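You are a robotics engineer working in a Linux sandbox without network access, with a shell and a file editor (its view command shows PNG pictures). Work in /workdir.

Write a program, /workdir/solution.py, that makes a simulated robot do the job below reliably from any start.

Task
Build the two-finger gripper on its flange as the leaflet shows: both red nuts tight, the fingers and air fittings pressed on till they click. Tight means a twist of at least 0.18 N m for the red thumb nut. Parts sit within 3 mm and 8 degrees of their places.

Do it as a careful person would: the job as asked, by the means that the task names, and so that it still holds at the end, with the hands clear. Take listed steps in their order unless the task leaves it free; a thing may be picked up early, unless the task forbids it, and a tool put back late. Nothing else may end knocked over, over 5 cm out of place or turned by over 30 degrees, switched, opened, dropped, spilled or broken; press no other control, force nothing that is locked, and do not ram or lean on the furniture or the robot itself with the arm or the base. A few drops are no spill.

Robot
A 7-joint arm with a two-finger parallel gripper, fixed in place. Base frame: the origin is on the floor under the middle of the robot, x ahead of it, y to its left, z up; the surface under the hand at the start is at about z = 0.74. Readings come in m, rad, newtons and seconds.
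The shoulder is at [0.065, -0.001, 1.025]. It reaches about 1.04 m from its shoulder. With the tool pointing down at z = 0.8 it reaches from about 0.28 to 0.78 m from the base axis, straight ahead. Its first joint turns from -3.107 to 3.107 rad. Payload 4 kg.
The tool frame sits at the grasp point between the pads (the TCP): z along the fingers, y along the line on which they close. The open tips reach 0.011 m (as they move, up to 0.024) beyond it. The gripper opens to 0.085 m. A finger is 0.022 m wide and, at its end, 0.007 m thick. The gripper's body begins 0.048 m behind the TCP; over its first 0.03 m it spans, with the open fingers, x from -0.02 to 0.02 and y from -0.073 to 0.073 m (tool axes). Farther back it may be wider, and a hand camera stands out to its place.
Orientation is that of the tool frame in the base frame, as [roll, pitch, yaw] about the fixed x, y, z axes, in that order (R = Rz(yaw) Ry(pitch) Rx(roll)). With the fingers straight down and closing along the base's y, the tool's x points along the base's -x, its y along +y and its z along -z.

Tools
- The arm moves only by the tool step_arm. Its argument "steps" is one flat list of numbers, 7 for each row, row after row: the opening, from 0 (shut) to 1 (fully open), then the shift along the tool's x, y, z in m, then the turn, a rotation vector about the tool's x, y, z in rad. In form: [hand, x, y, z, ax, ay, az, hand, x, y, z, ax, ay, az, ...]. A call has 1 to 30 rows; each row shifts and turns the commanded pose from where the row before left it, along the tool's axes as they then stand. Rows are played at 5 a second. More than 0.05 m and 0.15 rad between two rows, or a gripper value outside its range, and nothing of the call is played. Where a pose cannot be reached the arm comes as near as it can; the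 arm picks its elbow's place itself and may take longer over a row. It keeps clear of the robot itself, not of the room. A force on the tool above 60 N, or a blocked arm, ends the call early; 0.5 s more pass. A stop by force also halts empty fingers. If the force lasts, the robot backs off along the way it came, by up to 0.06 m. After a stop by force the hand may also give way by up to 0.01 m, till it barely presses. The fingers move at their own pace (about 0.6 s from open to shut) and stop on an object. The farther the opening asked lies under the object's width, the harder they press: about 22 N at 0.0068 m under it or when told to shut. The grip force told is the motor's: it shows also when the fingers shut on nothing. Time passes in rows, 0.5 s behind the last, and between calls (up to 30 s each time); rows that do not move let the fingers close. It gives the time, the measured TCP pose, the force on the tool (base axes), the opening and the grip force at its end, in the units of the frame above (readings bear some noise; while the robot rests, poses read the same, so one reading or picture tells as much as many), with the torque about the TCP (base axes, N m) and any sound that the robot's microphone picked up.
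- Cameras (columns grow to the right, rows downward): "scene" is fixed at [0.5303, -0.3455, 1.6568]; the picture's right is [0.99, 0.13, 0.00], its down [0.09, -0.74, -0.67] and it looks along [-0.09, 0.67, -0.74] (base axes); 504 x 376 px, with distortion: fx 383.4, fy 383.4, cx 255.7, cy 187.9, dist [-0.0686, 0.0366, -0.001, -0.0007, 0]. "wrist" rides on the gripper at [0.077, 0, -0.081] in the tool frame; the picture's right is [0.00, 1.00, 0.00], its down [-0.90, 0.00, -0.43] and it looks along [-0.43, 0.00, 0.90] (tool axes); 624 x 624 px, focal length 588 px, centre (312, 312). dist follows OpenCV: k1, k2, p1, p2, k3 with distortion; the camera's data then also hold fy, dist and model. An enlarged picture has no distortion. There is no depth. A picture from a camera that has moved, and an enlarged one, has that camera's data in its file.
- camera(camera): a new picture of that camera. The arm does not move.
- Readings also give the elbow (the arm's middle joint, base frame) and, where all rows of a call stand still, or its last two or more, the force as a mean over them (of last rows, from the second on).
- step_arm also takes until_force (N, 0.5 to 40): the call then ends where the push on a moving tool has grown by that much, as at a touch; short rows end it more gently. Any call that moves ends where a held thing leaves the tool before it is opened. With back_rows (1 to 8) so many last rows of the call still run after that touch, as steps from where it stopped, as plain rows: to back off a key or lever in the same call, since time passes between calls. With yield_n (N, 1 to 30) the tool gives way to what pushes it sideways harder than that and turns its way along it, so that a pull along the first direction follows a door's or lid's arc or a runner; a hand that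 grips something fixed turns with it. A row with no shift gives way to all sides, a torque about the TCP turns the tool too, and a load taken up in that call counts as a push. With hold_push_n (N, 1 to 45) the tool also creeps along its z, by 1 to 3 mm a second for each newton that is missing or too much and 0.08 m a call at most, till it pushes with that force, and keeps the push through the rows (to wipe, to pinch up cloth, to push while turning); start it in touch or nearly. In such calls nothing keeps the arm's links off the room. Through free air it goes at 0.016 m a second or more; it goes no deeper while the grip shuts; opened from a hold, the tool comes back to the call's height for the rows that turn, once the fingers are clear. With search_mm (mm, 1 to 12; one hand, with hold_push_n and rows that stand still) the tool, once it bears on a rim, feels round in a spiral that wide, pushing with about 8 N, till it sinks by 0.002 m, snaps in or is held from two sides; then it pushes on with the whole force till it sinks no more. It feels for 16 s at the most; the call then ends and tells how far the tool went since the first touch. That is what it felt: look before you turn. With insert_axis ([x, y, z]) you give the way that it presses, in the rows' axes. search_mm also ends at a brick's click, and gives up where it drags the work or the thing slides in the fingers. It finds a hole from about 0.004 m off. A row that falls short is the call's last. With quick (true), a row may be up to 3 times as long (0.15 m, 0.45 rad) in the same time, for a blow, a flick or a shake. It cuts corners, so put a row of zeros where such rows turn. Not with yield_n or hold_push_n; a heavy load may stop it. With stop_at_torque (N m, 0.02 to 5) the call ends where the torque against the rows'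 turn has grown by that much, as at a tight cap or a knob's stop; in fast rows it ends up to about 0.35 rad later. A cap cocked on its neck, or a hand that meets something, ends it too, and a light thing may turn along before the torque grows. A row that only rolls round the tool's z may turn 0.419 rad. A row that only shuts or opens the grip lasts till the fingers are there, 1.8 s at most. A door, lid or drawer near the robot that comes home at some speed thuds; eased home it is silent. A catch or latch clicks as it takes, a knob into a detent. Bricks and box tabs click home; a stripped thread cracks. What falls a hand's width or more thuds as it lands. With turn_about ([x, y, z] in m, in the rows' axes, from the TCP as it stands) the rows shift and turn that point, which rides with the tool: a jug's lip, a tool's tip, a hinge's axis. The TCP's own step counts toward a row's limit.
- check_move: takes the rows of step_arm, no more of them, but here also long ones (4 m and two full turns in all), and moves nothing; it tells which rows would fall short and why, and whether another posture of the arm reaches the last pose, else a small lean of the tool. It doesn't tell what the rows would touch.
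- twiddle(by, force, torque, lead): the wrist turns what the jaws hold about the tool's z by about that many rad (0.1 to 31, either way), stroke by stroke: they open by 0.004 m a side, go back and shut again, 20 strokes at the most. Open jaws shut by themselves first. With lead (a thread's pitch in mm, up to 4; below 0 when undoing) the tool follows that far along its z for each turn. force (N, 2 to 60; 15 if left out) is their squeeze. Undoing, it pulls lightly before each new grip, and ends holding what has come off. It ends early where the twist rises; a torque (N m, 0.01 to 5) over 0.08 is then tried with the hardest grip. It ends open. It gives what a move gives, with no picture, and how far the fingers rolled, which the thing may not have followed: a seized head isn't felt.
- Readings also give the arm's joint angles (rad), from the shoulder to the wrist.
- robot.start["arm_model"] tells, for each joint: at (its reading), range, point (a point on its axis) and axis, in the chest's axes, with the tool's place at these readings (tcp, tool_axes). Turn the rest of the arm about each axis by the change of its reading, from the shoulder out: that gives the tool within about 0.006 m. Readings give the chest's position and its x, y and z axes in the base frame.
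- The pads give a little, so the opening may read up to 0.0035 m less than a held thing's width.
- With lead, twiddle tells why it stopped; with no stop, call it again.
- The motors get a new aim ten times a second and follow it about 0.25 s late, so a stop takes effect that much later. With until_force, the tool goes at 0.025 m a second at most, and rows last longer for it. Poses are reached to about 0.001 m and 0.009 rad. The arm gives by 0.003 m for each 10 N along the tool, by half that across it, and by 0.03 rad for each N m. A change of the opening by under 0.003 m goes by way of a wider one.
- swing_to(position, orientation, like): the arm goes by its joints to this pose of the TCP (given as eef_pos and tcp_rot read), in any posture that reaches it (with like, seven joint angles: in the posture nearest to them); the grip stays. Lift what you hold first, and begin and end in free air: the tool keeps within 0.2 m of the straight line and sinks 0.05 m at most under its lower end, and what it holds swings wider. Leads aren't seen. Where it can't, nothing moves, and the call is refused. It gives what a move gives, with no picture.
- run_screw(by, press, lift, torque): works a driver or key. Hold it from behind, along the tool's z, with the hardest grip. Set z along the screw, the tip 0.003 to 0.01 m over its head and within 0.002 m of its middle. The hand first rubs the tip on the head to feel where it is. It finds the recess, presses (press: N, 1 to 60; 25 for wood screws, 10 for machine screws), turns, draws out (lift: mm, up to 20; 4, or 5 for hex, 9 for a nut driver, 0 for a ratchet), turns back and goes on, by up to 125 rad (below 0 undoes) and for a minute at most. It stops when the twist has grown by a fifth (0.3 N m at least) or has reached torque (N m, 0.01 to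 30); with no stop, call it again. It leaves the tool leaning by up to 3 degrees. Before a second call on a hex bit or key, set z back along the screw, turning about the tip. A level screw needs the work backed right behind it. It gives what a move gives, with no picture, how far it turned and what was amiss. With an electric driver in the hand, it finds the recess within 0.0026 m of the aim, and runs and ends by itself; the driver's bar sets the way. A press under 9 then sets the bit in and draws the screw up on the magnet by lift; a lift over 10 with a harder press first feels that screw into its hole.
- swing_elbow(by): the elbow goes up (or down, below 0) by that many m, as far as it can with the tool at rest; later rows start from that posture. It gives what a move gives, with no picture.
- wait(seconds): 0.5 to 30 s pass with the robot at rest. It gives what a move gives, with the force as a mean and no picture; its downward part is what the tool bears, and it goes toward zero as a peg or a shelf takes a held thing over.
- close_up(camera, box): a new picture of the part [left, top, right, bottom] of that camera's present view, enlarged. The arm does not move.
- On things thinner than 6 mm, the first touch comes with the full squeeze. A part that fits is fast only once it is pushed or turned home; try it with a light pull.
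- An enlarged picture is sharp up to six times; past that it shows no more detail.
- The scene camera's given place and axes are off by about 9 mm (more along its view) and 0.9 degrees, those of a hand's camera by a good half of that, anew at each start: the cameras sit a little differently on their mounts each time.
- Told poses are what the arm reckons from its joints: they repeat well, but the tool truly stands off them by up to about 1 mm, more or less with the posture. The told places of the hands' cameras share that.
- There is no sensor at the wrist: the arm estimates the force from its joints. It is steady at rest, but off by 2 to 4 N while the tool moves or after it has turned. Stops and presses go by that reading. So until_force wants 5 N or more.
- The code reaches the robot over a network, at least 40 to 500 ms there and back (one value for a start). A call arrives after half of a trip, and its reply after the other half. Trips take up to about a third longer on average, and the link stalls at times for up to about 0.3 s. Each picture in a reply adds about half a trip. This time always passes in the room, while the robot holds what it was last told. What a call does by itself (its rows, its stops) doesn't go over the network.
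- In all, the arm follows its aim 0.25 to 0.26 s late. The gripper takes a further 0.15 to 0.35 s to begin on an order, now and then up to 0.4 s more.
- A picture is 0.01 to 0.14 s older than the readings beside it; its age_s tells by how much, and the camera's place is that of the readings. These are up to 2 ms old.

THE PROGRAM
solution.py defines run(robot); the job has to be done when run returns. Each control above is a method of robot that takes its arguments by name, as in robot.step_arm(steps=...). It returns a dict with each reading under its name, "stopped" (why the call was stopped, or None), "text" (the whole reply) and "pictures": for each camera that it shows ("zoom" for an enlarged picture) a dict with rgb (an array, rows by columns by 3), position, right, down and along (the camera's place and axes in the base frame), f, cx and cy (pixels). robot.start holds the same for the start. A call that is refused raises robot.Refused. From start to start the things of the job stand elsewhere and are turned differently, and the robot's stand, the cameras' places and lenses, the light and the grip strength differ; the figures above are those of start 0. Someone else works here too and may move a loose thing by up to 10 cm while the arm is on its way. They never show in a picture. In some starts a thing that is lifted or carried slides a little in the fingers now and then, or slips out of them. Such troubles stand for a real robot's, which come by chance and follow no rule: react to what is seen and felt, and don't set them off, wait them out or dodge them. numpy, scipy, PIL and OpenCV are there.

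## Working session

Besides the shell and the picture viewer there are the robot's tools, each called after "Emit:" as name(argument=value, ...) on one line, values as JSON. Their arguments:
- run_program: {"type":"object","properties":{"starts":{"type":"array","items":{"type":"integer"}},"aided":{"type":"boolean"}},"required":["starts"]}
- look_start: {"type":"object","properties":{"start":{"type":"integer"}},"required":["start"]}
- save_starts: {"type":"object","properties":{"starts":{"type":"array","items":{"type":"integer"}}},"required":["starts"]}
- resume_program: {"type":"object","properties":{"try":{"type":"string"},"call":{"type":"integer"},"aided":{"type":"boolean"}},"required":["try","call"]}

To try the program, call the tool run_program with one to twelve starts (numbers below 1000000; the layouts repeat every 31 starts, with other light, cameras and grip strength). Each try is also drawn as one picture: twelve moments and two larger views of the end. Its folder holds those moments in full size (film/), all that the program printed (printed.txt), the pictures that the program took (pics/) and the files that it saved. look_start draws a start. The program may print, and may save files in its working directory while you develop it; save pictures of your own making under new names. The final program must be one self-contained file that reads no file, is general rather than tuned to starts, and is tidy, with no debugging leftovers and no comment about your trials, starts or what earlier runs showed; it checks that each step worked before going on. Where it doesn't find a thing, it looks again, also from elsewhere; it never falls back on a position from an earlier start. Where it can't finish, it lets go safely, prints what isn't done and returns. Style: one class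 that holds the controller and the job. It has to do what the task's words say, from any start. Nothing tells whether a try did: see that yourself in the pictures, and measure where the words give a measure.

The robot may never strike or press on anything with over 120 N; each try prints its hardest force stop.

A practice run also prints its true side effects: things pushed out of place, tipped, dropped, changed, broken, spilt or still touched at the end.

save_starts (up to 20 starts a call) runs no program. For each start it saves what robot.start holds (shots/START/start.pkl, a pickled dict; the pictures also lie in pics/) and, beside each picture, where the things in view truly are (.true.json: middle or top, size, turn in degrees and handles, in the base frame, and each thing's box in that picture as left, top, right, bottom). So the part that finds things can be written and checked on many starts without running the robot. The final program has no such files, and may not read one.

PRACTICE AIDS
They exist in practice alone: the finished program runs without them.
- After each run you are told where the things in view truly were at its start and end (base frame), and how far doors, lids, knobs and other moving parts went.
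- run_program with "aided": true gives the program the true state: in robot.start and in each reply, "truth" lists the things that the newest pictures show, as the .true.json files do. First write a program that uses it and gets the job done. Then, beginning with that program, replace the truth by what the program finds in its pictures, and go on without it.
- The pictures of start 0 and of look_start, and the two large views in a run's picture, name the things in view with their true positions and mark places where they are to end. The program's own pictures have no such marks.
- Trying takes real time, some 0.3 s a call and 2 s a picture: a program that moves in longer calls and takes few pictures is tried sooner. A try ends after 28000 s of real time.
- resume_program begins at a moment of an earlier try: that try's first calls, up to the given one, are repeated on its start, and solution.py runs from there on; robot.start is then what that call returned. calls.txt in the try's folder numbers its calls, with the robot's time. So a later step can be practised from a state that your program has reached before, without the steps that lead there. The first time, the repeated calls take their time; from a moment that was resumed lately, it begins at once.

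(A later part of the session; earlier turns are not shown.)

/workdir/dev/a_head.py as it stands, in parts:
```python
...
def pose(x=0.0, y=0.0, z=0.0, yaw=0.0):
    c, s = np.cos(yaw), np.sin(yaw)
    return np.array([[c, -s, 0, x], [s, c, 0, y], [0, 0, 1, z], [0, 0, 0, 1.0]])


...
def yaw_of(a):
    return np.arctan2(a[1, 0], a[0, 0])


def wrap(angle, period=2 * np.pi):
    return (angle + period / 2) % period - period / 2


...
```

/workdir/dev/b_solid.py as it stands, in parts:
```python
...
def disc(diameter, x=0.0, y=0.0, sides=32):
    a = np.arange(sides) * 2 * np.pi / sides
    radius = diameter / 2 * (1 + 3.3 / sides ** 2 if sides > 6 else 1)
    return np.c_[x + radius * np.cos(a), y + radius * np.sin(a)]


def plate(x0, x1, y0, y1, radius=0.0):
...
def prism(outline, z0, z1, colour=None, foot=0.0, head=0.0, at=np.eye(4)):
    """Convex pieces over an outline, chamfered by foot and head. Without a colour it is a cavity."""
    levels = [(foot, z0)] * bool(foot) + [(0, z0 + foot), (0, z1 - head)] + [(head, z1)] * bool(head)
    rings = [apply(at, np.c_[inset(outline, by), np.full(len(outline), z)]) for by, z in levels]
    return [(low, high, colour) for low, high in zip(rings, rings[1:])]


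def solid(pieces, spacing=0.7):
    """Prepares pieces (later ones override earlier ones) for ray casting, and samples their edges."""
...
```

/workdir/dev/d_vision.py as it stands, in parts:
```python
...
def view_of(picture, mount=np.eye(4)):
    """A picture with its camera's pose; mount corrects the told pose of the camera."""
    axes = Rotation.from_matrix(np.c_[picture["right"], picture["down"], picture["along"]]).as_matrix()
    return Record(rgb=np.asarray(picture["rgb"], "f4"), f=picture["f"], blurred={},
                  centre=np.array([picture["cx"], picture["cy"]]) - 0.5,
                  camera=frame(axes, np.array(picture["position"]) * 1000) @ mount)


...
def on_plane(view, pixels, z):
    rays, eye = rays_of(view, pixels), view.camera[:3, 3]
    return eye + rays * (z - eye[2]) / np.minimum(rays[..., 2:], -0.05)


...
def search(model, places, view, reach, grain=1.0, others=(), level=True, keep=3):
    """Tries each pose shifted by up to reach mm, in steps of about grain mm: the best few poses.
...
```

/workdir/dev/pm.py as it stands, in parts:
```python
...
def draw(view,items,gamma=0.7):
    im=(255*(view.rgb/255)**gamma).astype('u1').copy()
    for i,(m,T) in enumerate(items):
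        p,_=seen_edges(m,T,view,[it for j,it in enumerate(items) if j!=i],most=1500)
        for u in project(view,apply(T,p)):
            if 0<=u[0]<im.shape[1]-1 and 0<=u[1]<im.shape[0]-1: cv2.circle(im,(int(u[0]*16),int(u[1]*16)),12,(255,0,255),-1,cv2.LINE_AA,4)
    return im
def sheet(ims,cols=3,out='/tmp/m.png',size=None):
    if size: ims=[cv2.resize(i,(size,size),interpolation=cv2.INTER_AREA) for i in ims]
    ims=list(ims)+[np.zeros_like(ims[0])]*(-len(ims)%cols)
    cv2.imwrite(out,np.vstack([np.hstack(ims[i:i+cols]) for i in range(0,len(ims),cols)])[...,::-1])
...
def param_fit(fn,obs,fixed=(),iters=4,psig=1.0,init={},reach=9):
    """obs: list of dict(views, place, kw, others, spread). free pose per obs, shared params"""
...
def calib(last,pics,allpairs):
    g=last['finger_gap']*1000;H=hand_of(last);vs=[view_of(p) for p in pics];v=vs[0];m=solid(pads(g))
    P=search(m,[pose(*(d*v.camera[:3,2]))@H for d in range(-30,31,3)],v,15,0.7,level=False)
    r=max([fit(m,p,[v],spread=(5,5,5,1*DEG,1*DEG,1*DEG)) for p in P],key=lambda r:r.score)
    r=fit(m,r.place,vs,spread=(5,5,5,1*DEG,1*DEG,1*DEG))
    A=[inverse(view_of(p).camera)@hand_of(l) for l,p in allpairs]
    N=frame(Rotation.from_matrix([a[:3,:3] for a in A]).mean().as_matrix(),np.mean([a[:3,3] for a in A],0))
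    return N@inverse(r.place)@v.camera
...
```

```bash
cd /workdir; cat > dev/t5.py <<'E'
from pm import *
import json,glob
ims=[]
im=np.full((1000,1100,3),255,'u1')
for s in range(16):
    T=json.load(open(f'/workdir/shots/{s}/pics/000_scene.true.json'))['things']+json.load(open(f'/workdir/shots/{s}/pics/000_wrist.true.json'))['things']
    st=pickle.load(open(f'/workdir/shots/{s}/start.pkl','rb'))
    u={(t['name'],tuple(t['centre'])) for t in T}
    print(s,len(u),st['eef_pos'],st['tcp_rot'],np.round(st['pictures']['scene']['position'],2), st['chest position'],[ (n[:14],round(np.hypot(*c[:2]),2)) for n,c in u if np.hypot(*c[:2])>.76])
    for n,c in u:
        cv2.circle(im,(int(c[0]*1000)+100,int(850-c[1]*1000)),5 if 'gripper' in n else 3,(255,0,0) if 'cover' in n else (0,150,0) if 'housing' in n else (0,0,0),-1)
    v=st['pictures']['scene']['rgb'];ims.append(np.array(v))
for r in (300,780,900): cv2.circle(im,(100,850),r,(0,0,255),1)
cv2.imwrite('/tmp/m.png',im)
sheet(ims,4,'/tmp/m2.png')
print(st.keys(), st['arm_model'])
E
cd dev; python t5.py
```

```text
0 16 [0.1928, 0.4156, 1.0982] [3.141, 0.0, 3.14] [ 0.53 -0.35  1.66] [-0.0002, -0.0, 1.0248] [('jaw sensor', np.float64(0.78)), ('gripper cover', np.float64(0.9))]
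1 16 [0.4339, 0.1453, 1.0589] [3.142, 0.0, -3.142] [-0.37  0.33  1.5 ] [0.0, -0.0001, 1.0249] []
2 16 [0.485, 0.1274, 1.0564] [3.142, 0.0, -3.141] [-0.23  0.26  1.59] [0.0002, -0.0001, 1.025] []
3 16 [0.0394, 0.3745, 1.0721] [3.14, 0.0, 3.141] [-0.1   0.71  1.46] [0.0, 0.0001, 1.0247] [('finger tip', np.float64(0.8)), ('red thumb nut', np.float64(0.77)), ('finger tip', np.float64(0.77)), ('toothed rack', np.float64(0.77))]
4 16 [0.4829, 0.2593, 1.0035] [3.14, 0.002, -3.142] [ 0.1  -0.51  1.54] [0.0002, 0.0001, 1.0246] [('air fitting', np.float64(0.85))]
5 16 [0.1296, 0.441, 1.0703] [3.14, 0.002, 3.141] [ 0.93 -0.63  1.58] [0.0001, -0.0, 1.0248] []
6 16 [0.2858, 0.3602, 1.0477] [-3.141, 0.0, 3.142] [-0.3   0.55  1.57] [0.0001, -0.0001, 1.0248] []
7 16 [0.4021, 0.3233, 1.0022] [-3.142, -0.002, 3.14] [-0.36  0.41  1.51] [0.0001, -0.0001, 1.0248] []
8 16 [0.3942, 0.2367, 1.105] [-3.141, 0.0, -3.141] [ 0.37 -0.46  1.46] [-0.0002, 0.0001, 1.0248] [('gripper cover', np.float64(0.78))]
9 16 [0.5124, 0.1814, 1.0006] [3.142, -0.001, -3.14] [-0.31  0.39  1.39] [-0.0, 0.0, 1.0247] [('air fitting', np.float64(0.77))]
10 16 [0.3142, 0.3358, 1.0755] [-3.141, 0.0, 3.141] [ 0.64 -0.34  1.61] [-0.0, 0.0001, 1.0249] [('brass pinion', np.float64(0.77))]
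11 16 [0.1797, 0.4231, 1.007] [-3.142, 0.0, 3.142] [ 0.83 -0.56  1.83] [0.0001, -0.0001, 1.0247] [('red thumb nut', np.float64(0.78)), ('gripper cover', np.float64(0.88)), ('air fitting', np.float64(0.8)), ('brass pinion', np.float64(0.86))]
12 16 [0.4353, 0.1486, 1.0359] [3.141, 0.0, 3.141] [-0.38  0.59  1.37] [-0.0002, 0.0, 1.0249] []
13 16 [0.3947, 0.1793, 1.0663] [3.14, -0.002, 3.14] [-0.15  0.56  1.41] [0.0001, 0.0, 1.0249] [('dowel pin', np.float64(0.79)), ('gripper cover', np.float64(0.82)), ('red thumb nut', np.float64(0.78)), ('finger tip', np.float64(0.9))]
14 16 [0.4408, 0.1319, 1.0423] [-3.142, 0.002, -3.14] [-0.26  0.41  1.59] [0.0002, -0.0, 1.0249] []
15 16 [0.4406, 0.1052, 1.1051] [3.138, 0.0, 3.14] [-0.33  0.59  1.43] [0.0, 0.0002, 1.0248] [('finger tip', np.float64(0.79)), ('gripper cover', np.float64(0.89))]
dict_keys(['stopped', 'text', 't', 'eef_pos', 'tcp_rot', 'ft_force', 'ft_torque', 'finger_gap', 'finger_force', 'joint angles', 'elbow', 'chest position', 'chest axes', 'pictures', 'arm_model']) {'at': [-0.55501, 0.43616, -1.27304, 1.42332, 0.41364, 1.57987, 2.45515], 'range': [[-3.05433, 3.05433], [-2.19911, 2.19911], [-3.05433, 3.05433], [0.03491, 2.53073], [-3.05433, 3.05433], [-2.04204, 2.04204], [-3.05433, 3.05433]], 'point': [[0.06, 0.0, -0.1284], [0.0572, -0.0046, 0.0], [0.1293, -0.0568, 0.1907], [0.2012, -0.0992, 0.3839], [0.3589, 0.0372, 0.3887], [0.4409, 0.1043, 0.3899], [0.4407, 0.1049, 0.2224]], 'axis': [[0.0, 0.0, 1.0], [0.5269, 0.8499, 0.0], [-0.3591, 0.2226, -0.9064], [-0.5819, 0.7059, 0.4039], [-0.7746, -0.6324, -0.0107], [-0.6324, 0.7746, 0.0021], [0.0001, -0.0027, 1.0]], 'slides': [False, False, False, False, False, False, False], 'tcp': [0.4407, 0.1052, 0.0804], 'tool_axes': [[-1.0, 0.0017, 0.0001], [0.0017, 1.0, 0.0027], [-0.0001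, 0.0027, -1.0]]}
```

View /tmp/m.png

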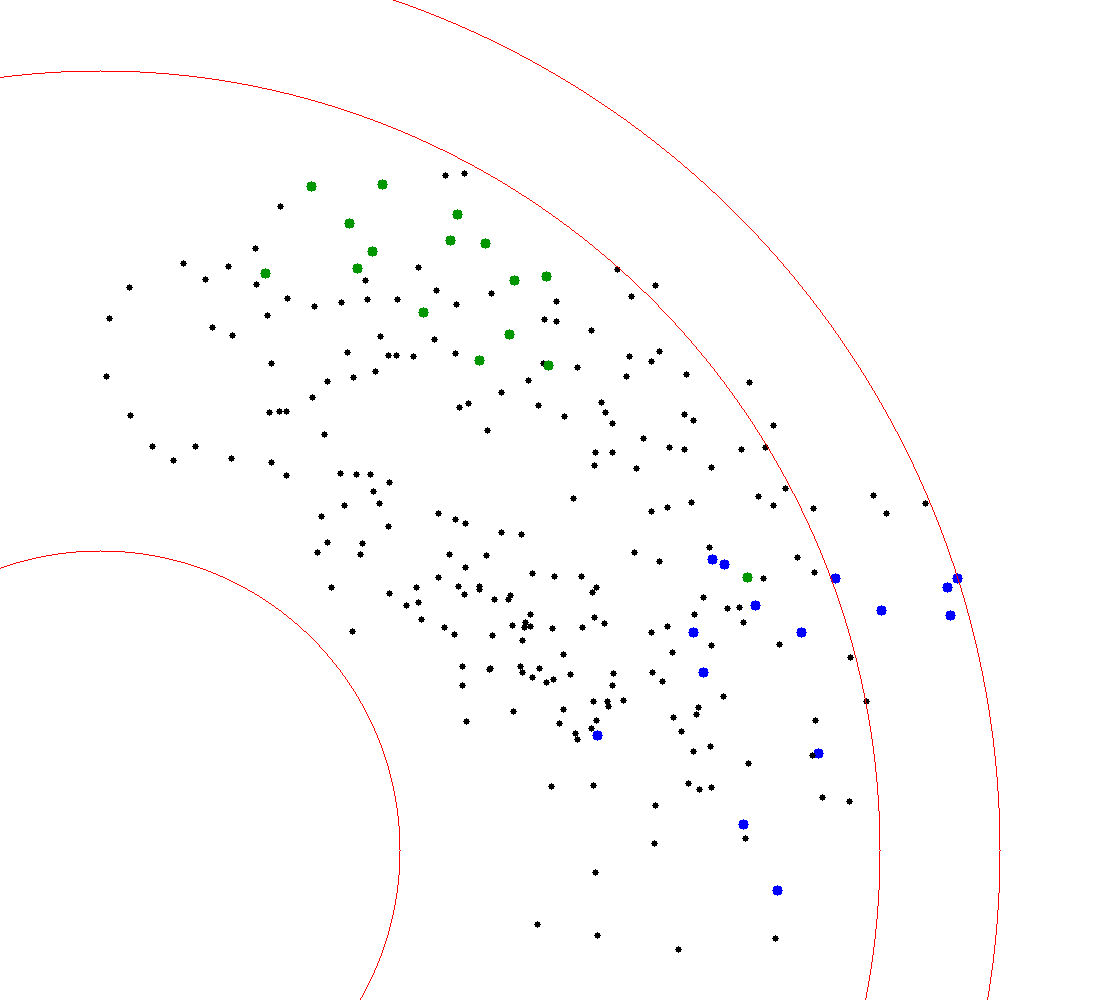

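View /tmp/m2.png

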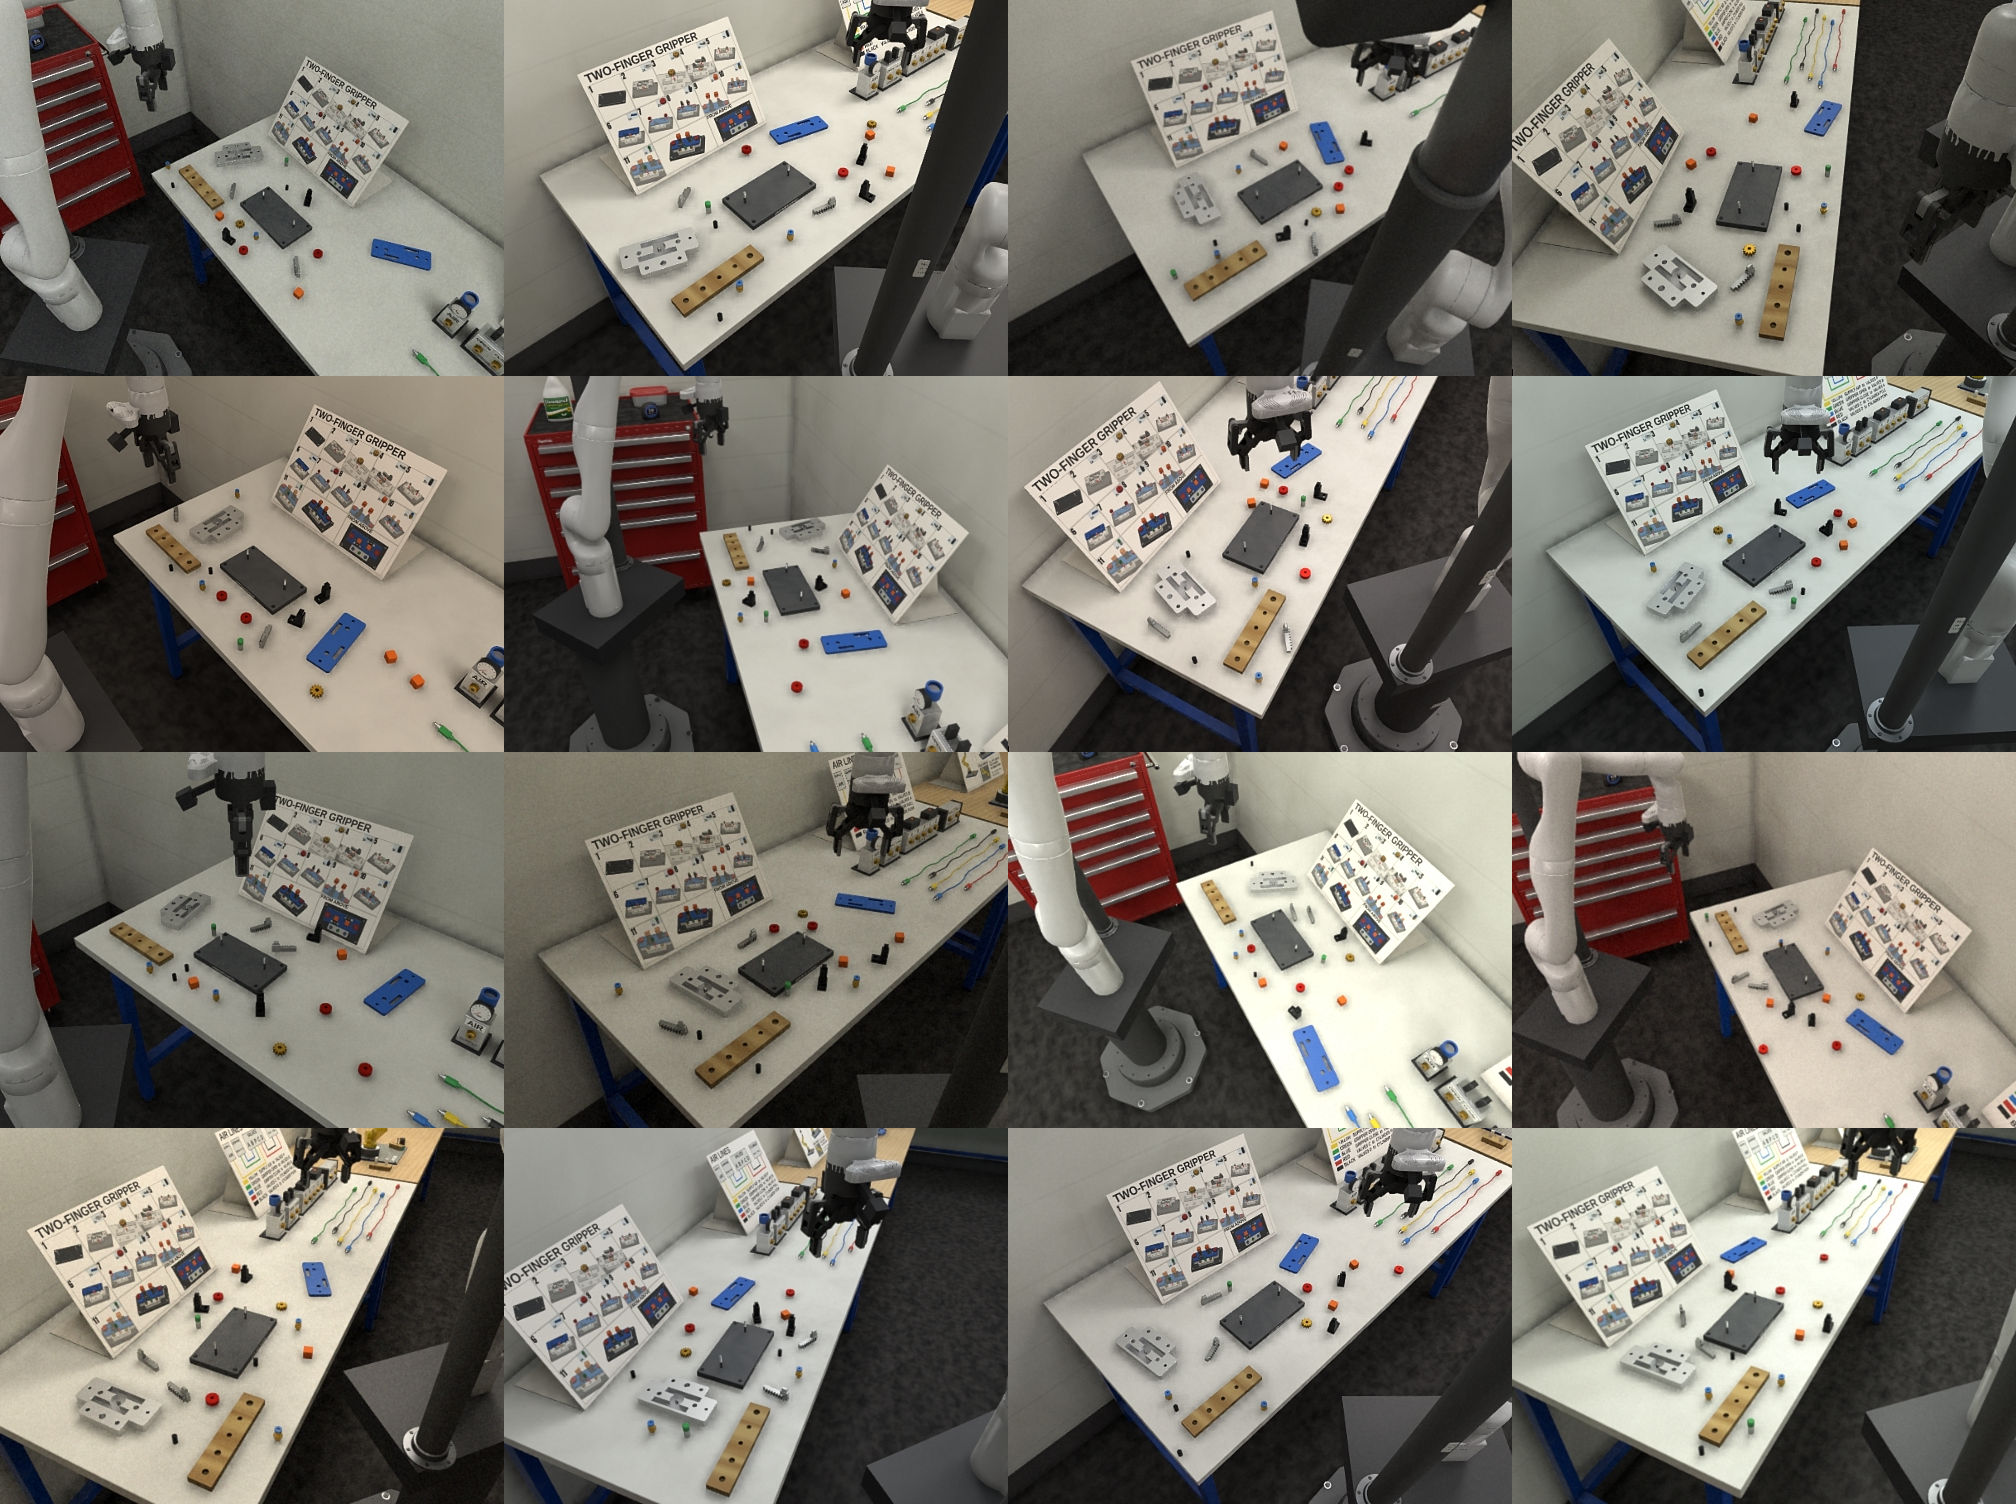

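```bash
cd /workdir; df -h . | tail -1; ls runs/009_start2 runs/009_start2/pics | head -30; cat runs/009_start2/calls.txt | head -8; cat runs/009_start2/pics/$(ls runs/009_start2/pics | grep json | sed -n 5p); cat > dev/t5.py <<'E'
from pm import *
import json,glob
for s in (0,8,11,13,15):
    T=json.load(open(f'/workdir/shots/{s}/pics/000_scene.true.json'))['things']
    for t in T:
        if 'cover' in t['name']: print(s,t['centre'],t['yaw'],'off radial',wrap(t['yaw']-np.degrees(np.arctan2(t['centre'][1],t['centre'][0])),180))
ims=[np.array(pickle.load(open(f'/workdir/shots/{s}/start.pkl','rb'))['pictures']['wrist']['rgb']) for s in (0,3,5,6,8,10,11,13,14)]
sheet(ims,3,'/tmp/m2.png')
E
cd dev; python t5.py
```

```text
/dev/vda        252G  1.8G   80G   3% /
runs/009_start2:
calls.txt
film
film.png
log.pkl
pics
printed.txt
solution.py

runs/009_start2/pics:
000_scene.json
000_scene.png
000_wrist.json
000_wrist.png
002_wrist.json
002_wrist.png
004_wrist.json
004_wrist.png
007_wrist.json
007_wrist.png
009_wrist.json
009_wrist.png
011_wrist.json
011_wrist.png
014_wrist.json
014_wrist.png
016_wrist.json
016_wrist.png
019_wrist.json
019_wrist.png
1 2.0 s step_arm
2 2.1 s camera
3 4.6 s step_arm
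4 4.7 s camera
5 5.6 s step_arm
6 5.7 s camera
7 6.6 s step_arm
8 6.7 s camera
{"position": [0.5553, 0.1453, 0.9224], "right": [-0.8879, 0.46, -0.0073], "down": [0.412, 0.8022, 0.432], "along": [0.2046, 0.3807, -0.9019], "f": 588.0, "cx": 312.0, "cy": 312.0, "age_s": 0.091}0 [0.857, 0.272, 0.744] -10.0 off radial -27.608721553820395
8 [0.735, 0.272, 0.744] 37.0 off radial 16.692098032689216
11 [0.85, 0.235, 0.744] -24.0 off radial -39.45455621512451
13 [0.781, 0.24, 0.744] -52.0 off radial -69.08210599522397
15 [0.847, 0.263, 0.744] 123.0 off radial -74.24996972632084
```

View /tmp/m2.png

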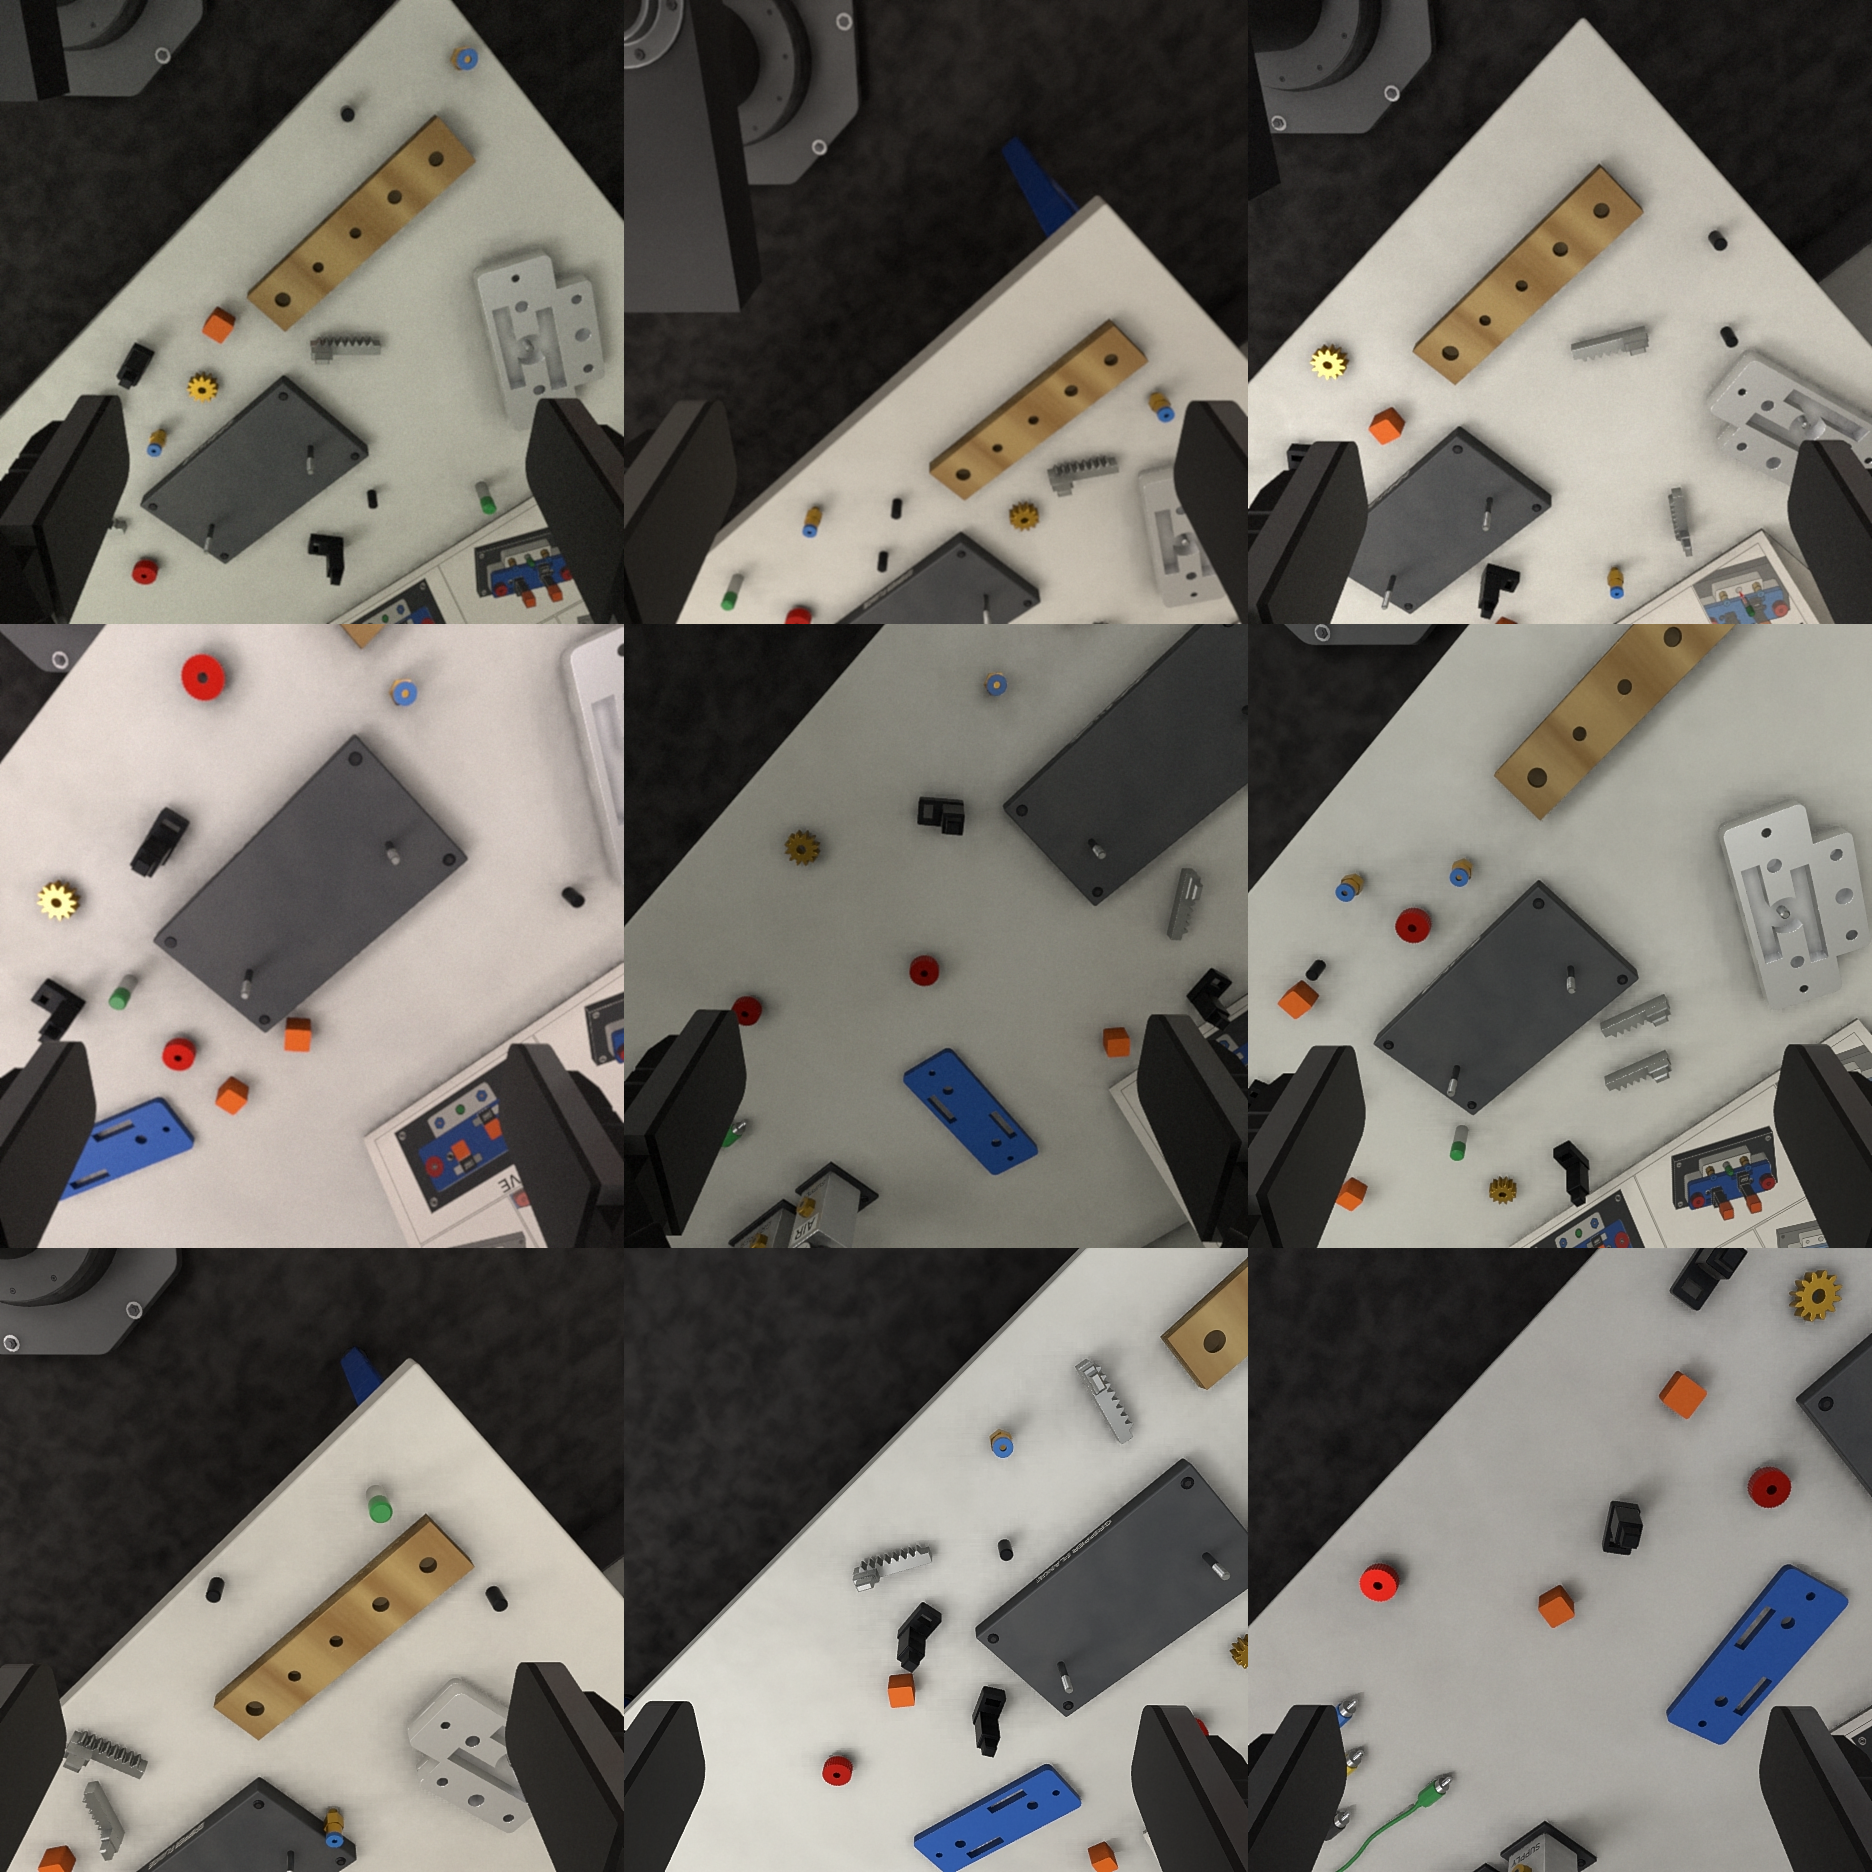

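```bash
cd /workdir/dev; cat > t5.py <<'E'
from pm import *
import json,glob
for s in range(16):
    T=json.load(open(f'/workdir/shots/{s}/pics/000_scene.true.json'))['things']+json.load(open(f'/workdir/shots/{s}/pics/000_wrist.true.json'))['things']
    for t in T:
        if abs(t['foot_top_z'][0]-.74)>.0015 or t['tilt']: print(s,t)
def block(l=100.,w=20.,h=14.,d0=13.,d1=8.5,d2=10.5,zb=3.):
    P=prism(plate(-l,l,-w,w),0,h,'wood')
    for x,d in zip((-80,-40,0,40,80),(d0,d1,d1,d2,d2)): P+=prism(disc(d,x),zb,h)
    return P
obs=[];m=solid(block())
for s,uv in ((0,(355,230)),(3,(410,415)),(5,(275,280)),(11,(335,390))):
    st=pickle.load(open(f'/workdir/shots/{s}/start.pkl','rb'));M=calib(st,[st['pictures']['wrist']],[(st,st['pictures']['wrist'])]);v=view_of(st['pictures']['wrist'],M)
    c=on_plane(v,uv,754);S=(3,3,.3,.2*DEG,.2*DEG,3*DEG)
    P=search(m,[pose(c[0],c[1],740,a*DEG) for a in range(0,360,3)],v,15,1.5)
    r=max([fit(m,p,[v],slack=3,spread=S) for p in P],key=lambda r:r.score);print(r.score,r.place[:3,3],yaw_of(r.place)/DEG)
    obs.append(dict(views=[v],place=r.place,spread=S))
p=param_fit(block,obs,iters=6,psig=3,fixed=('zb',))
sheet([draw(o['views'][0],[(o['model'],o['place'])]) for o in obs],2,'/tmp/m2.png')
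E
python t5.py
```

```text
0.7902991037445584 [255.77071351 447.24089213 739.99789583] 135.06960727052385
0.7858357501400782 [253.64646194 446.18544093 739.95969897] 135.10820853204874
0.7998898588345257 [220.7961286  412.76005704 740.04669527] 135.12196326175328
0.7259655991961407 [324.69325251 445.14617051 739.88644518] -44.99666739752501
block l=100.04, w=21.99, h=13.29, d0=12.30?, d1=8.62, d2=10.79 scores [0.96 0.98 0.98 0.95]
```

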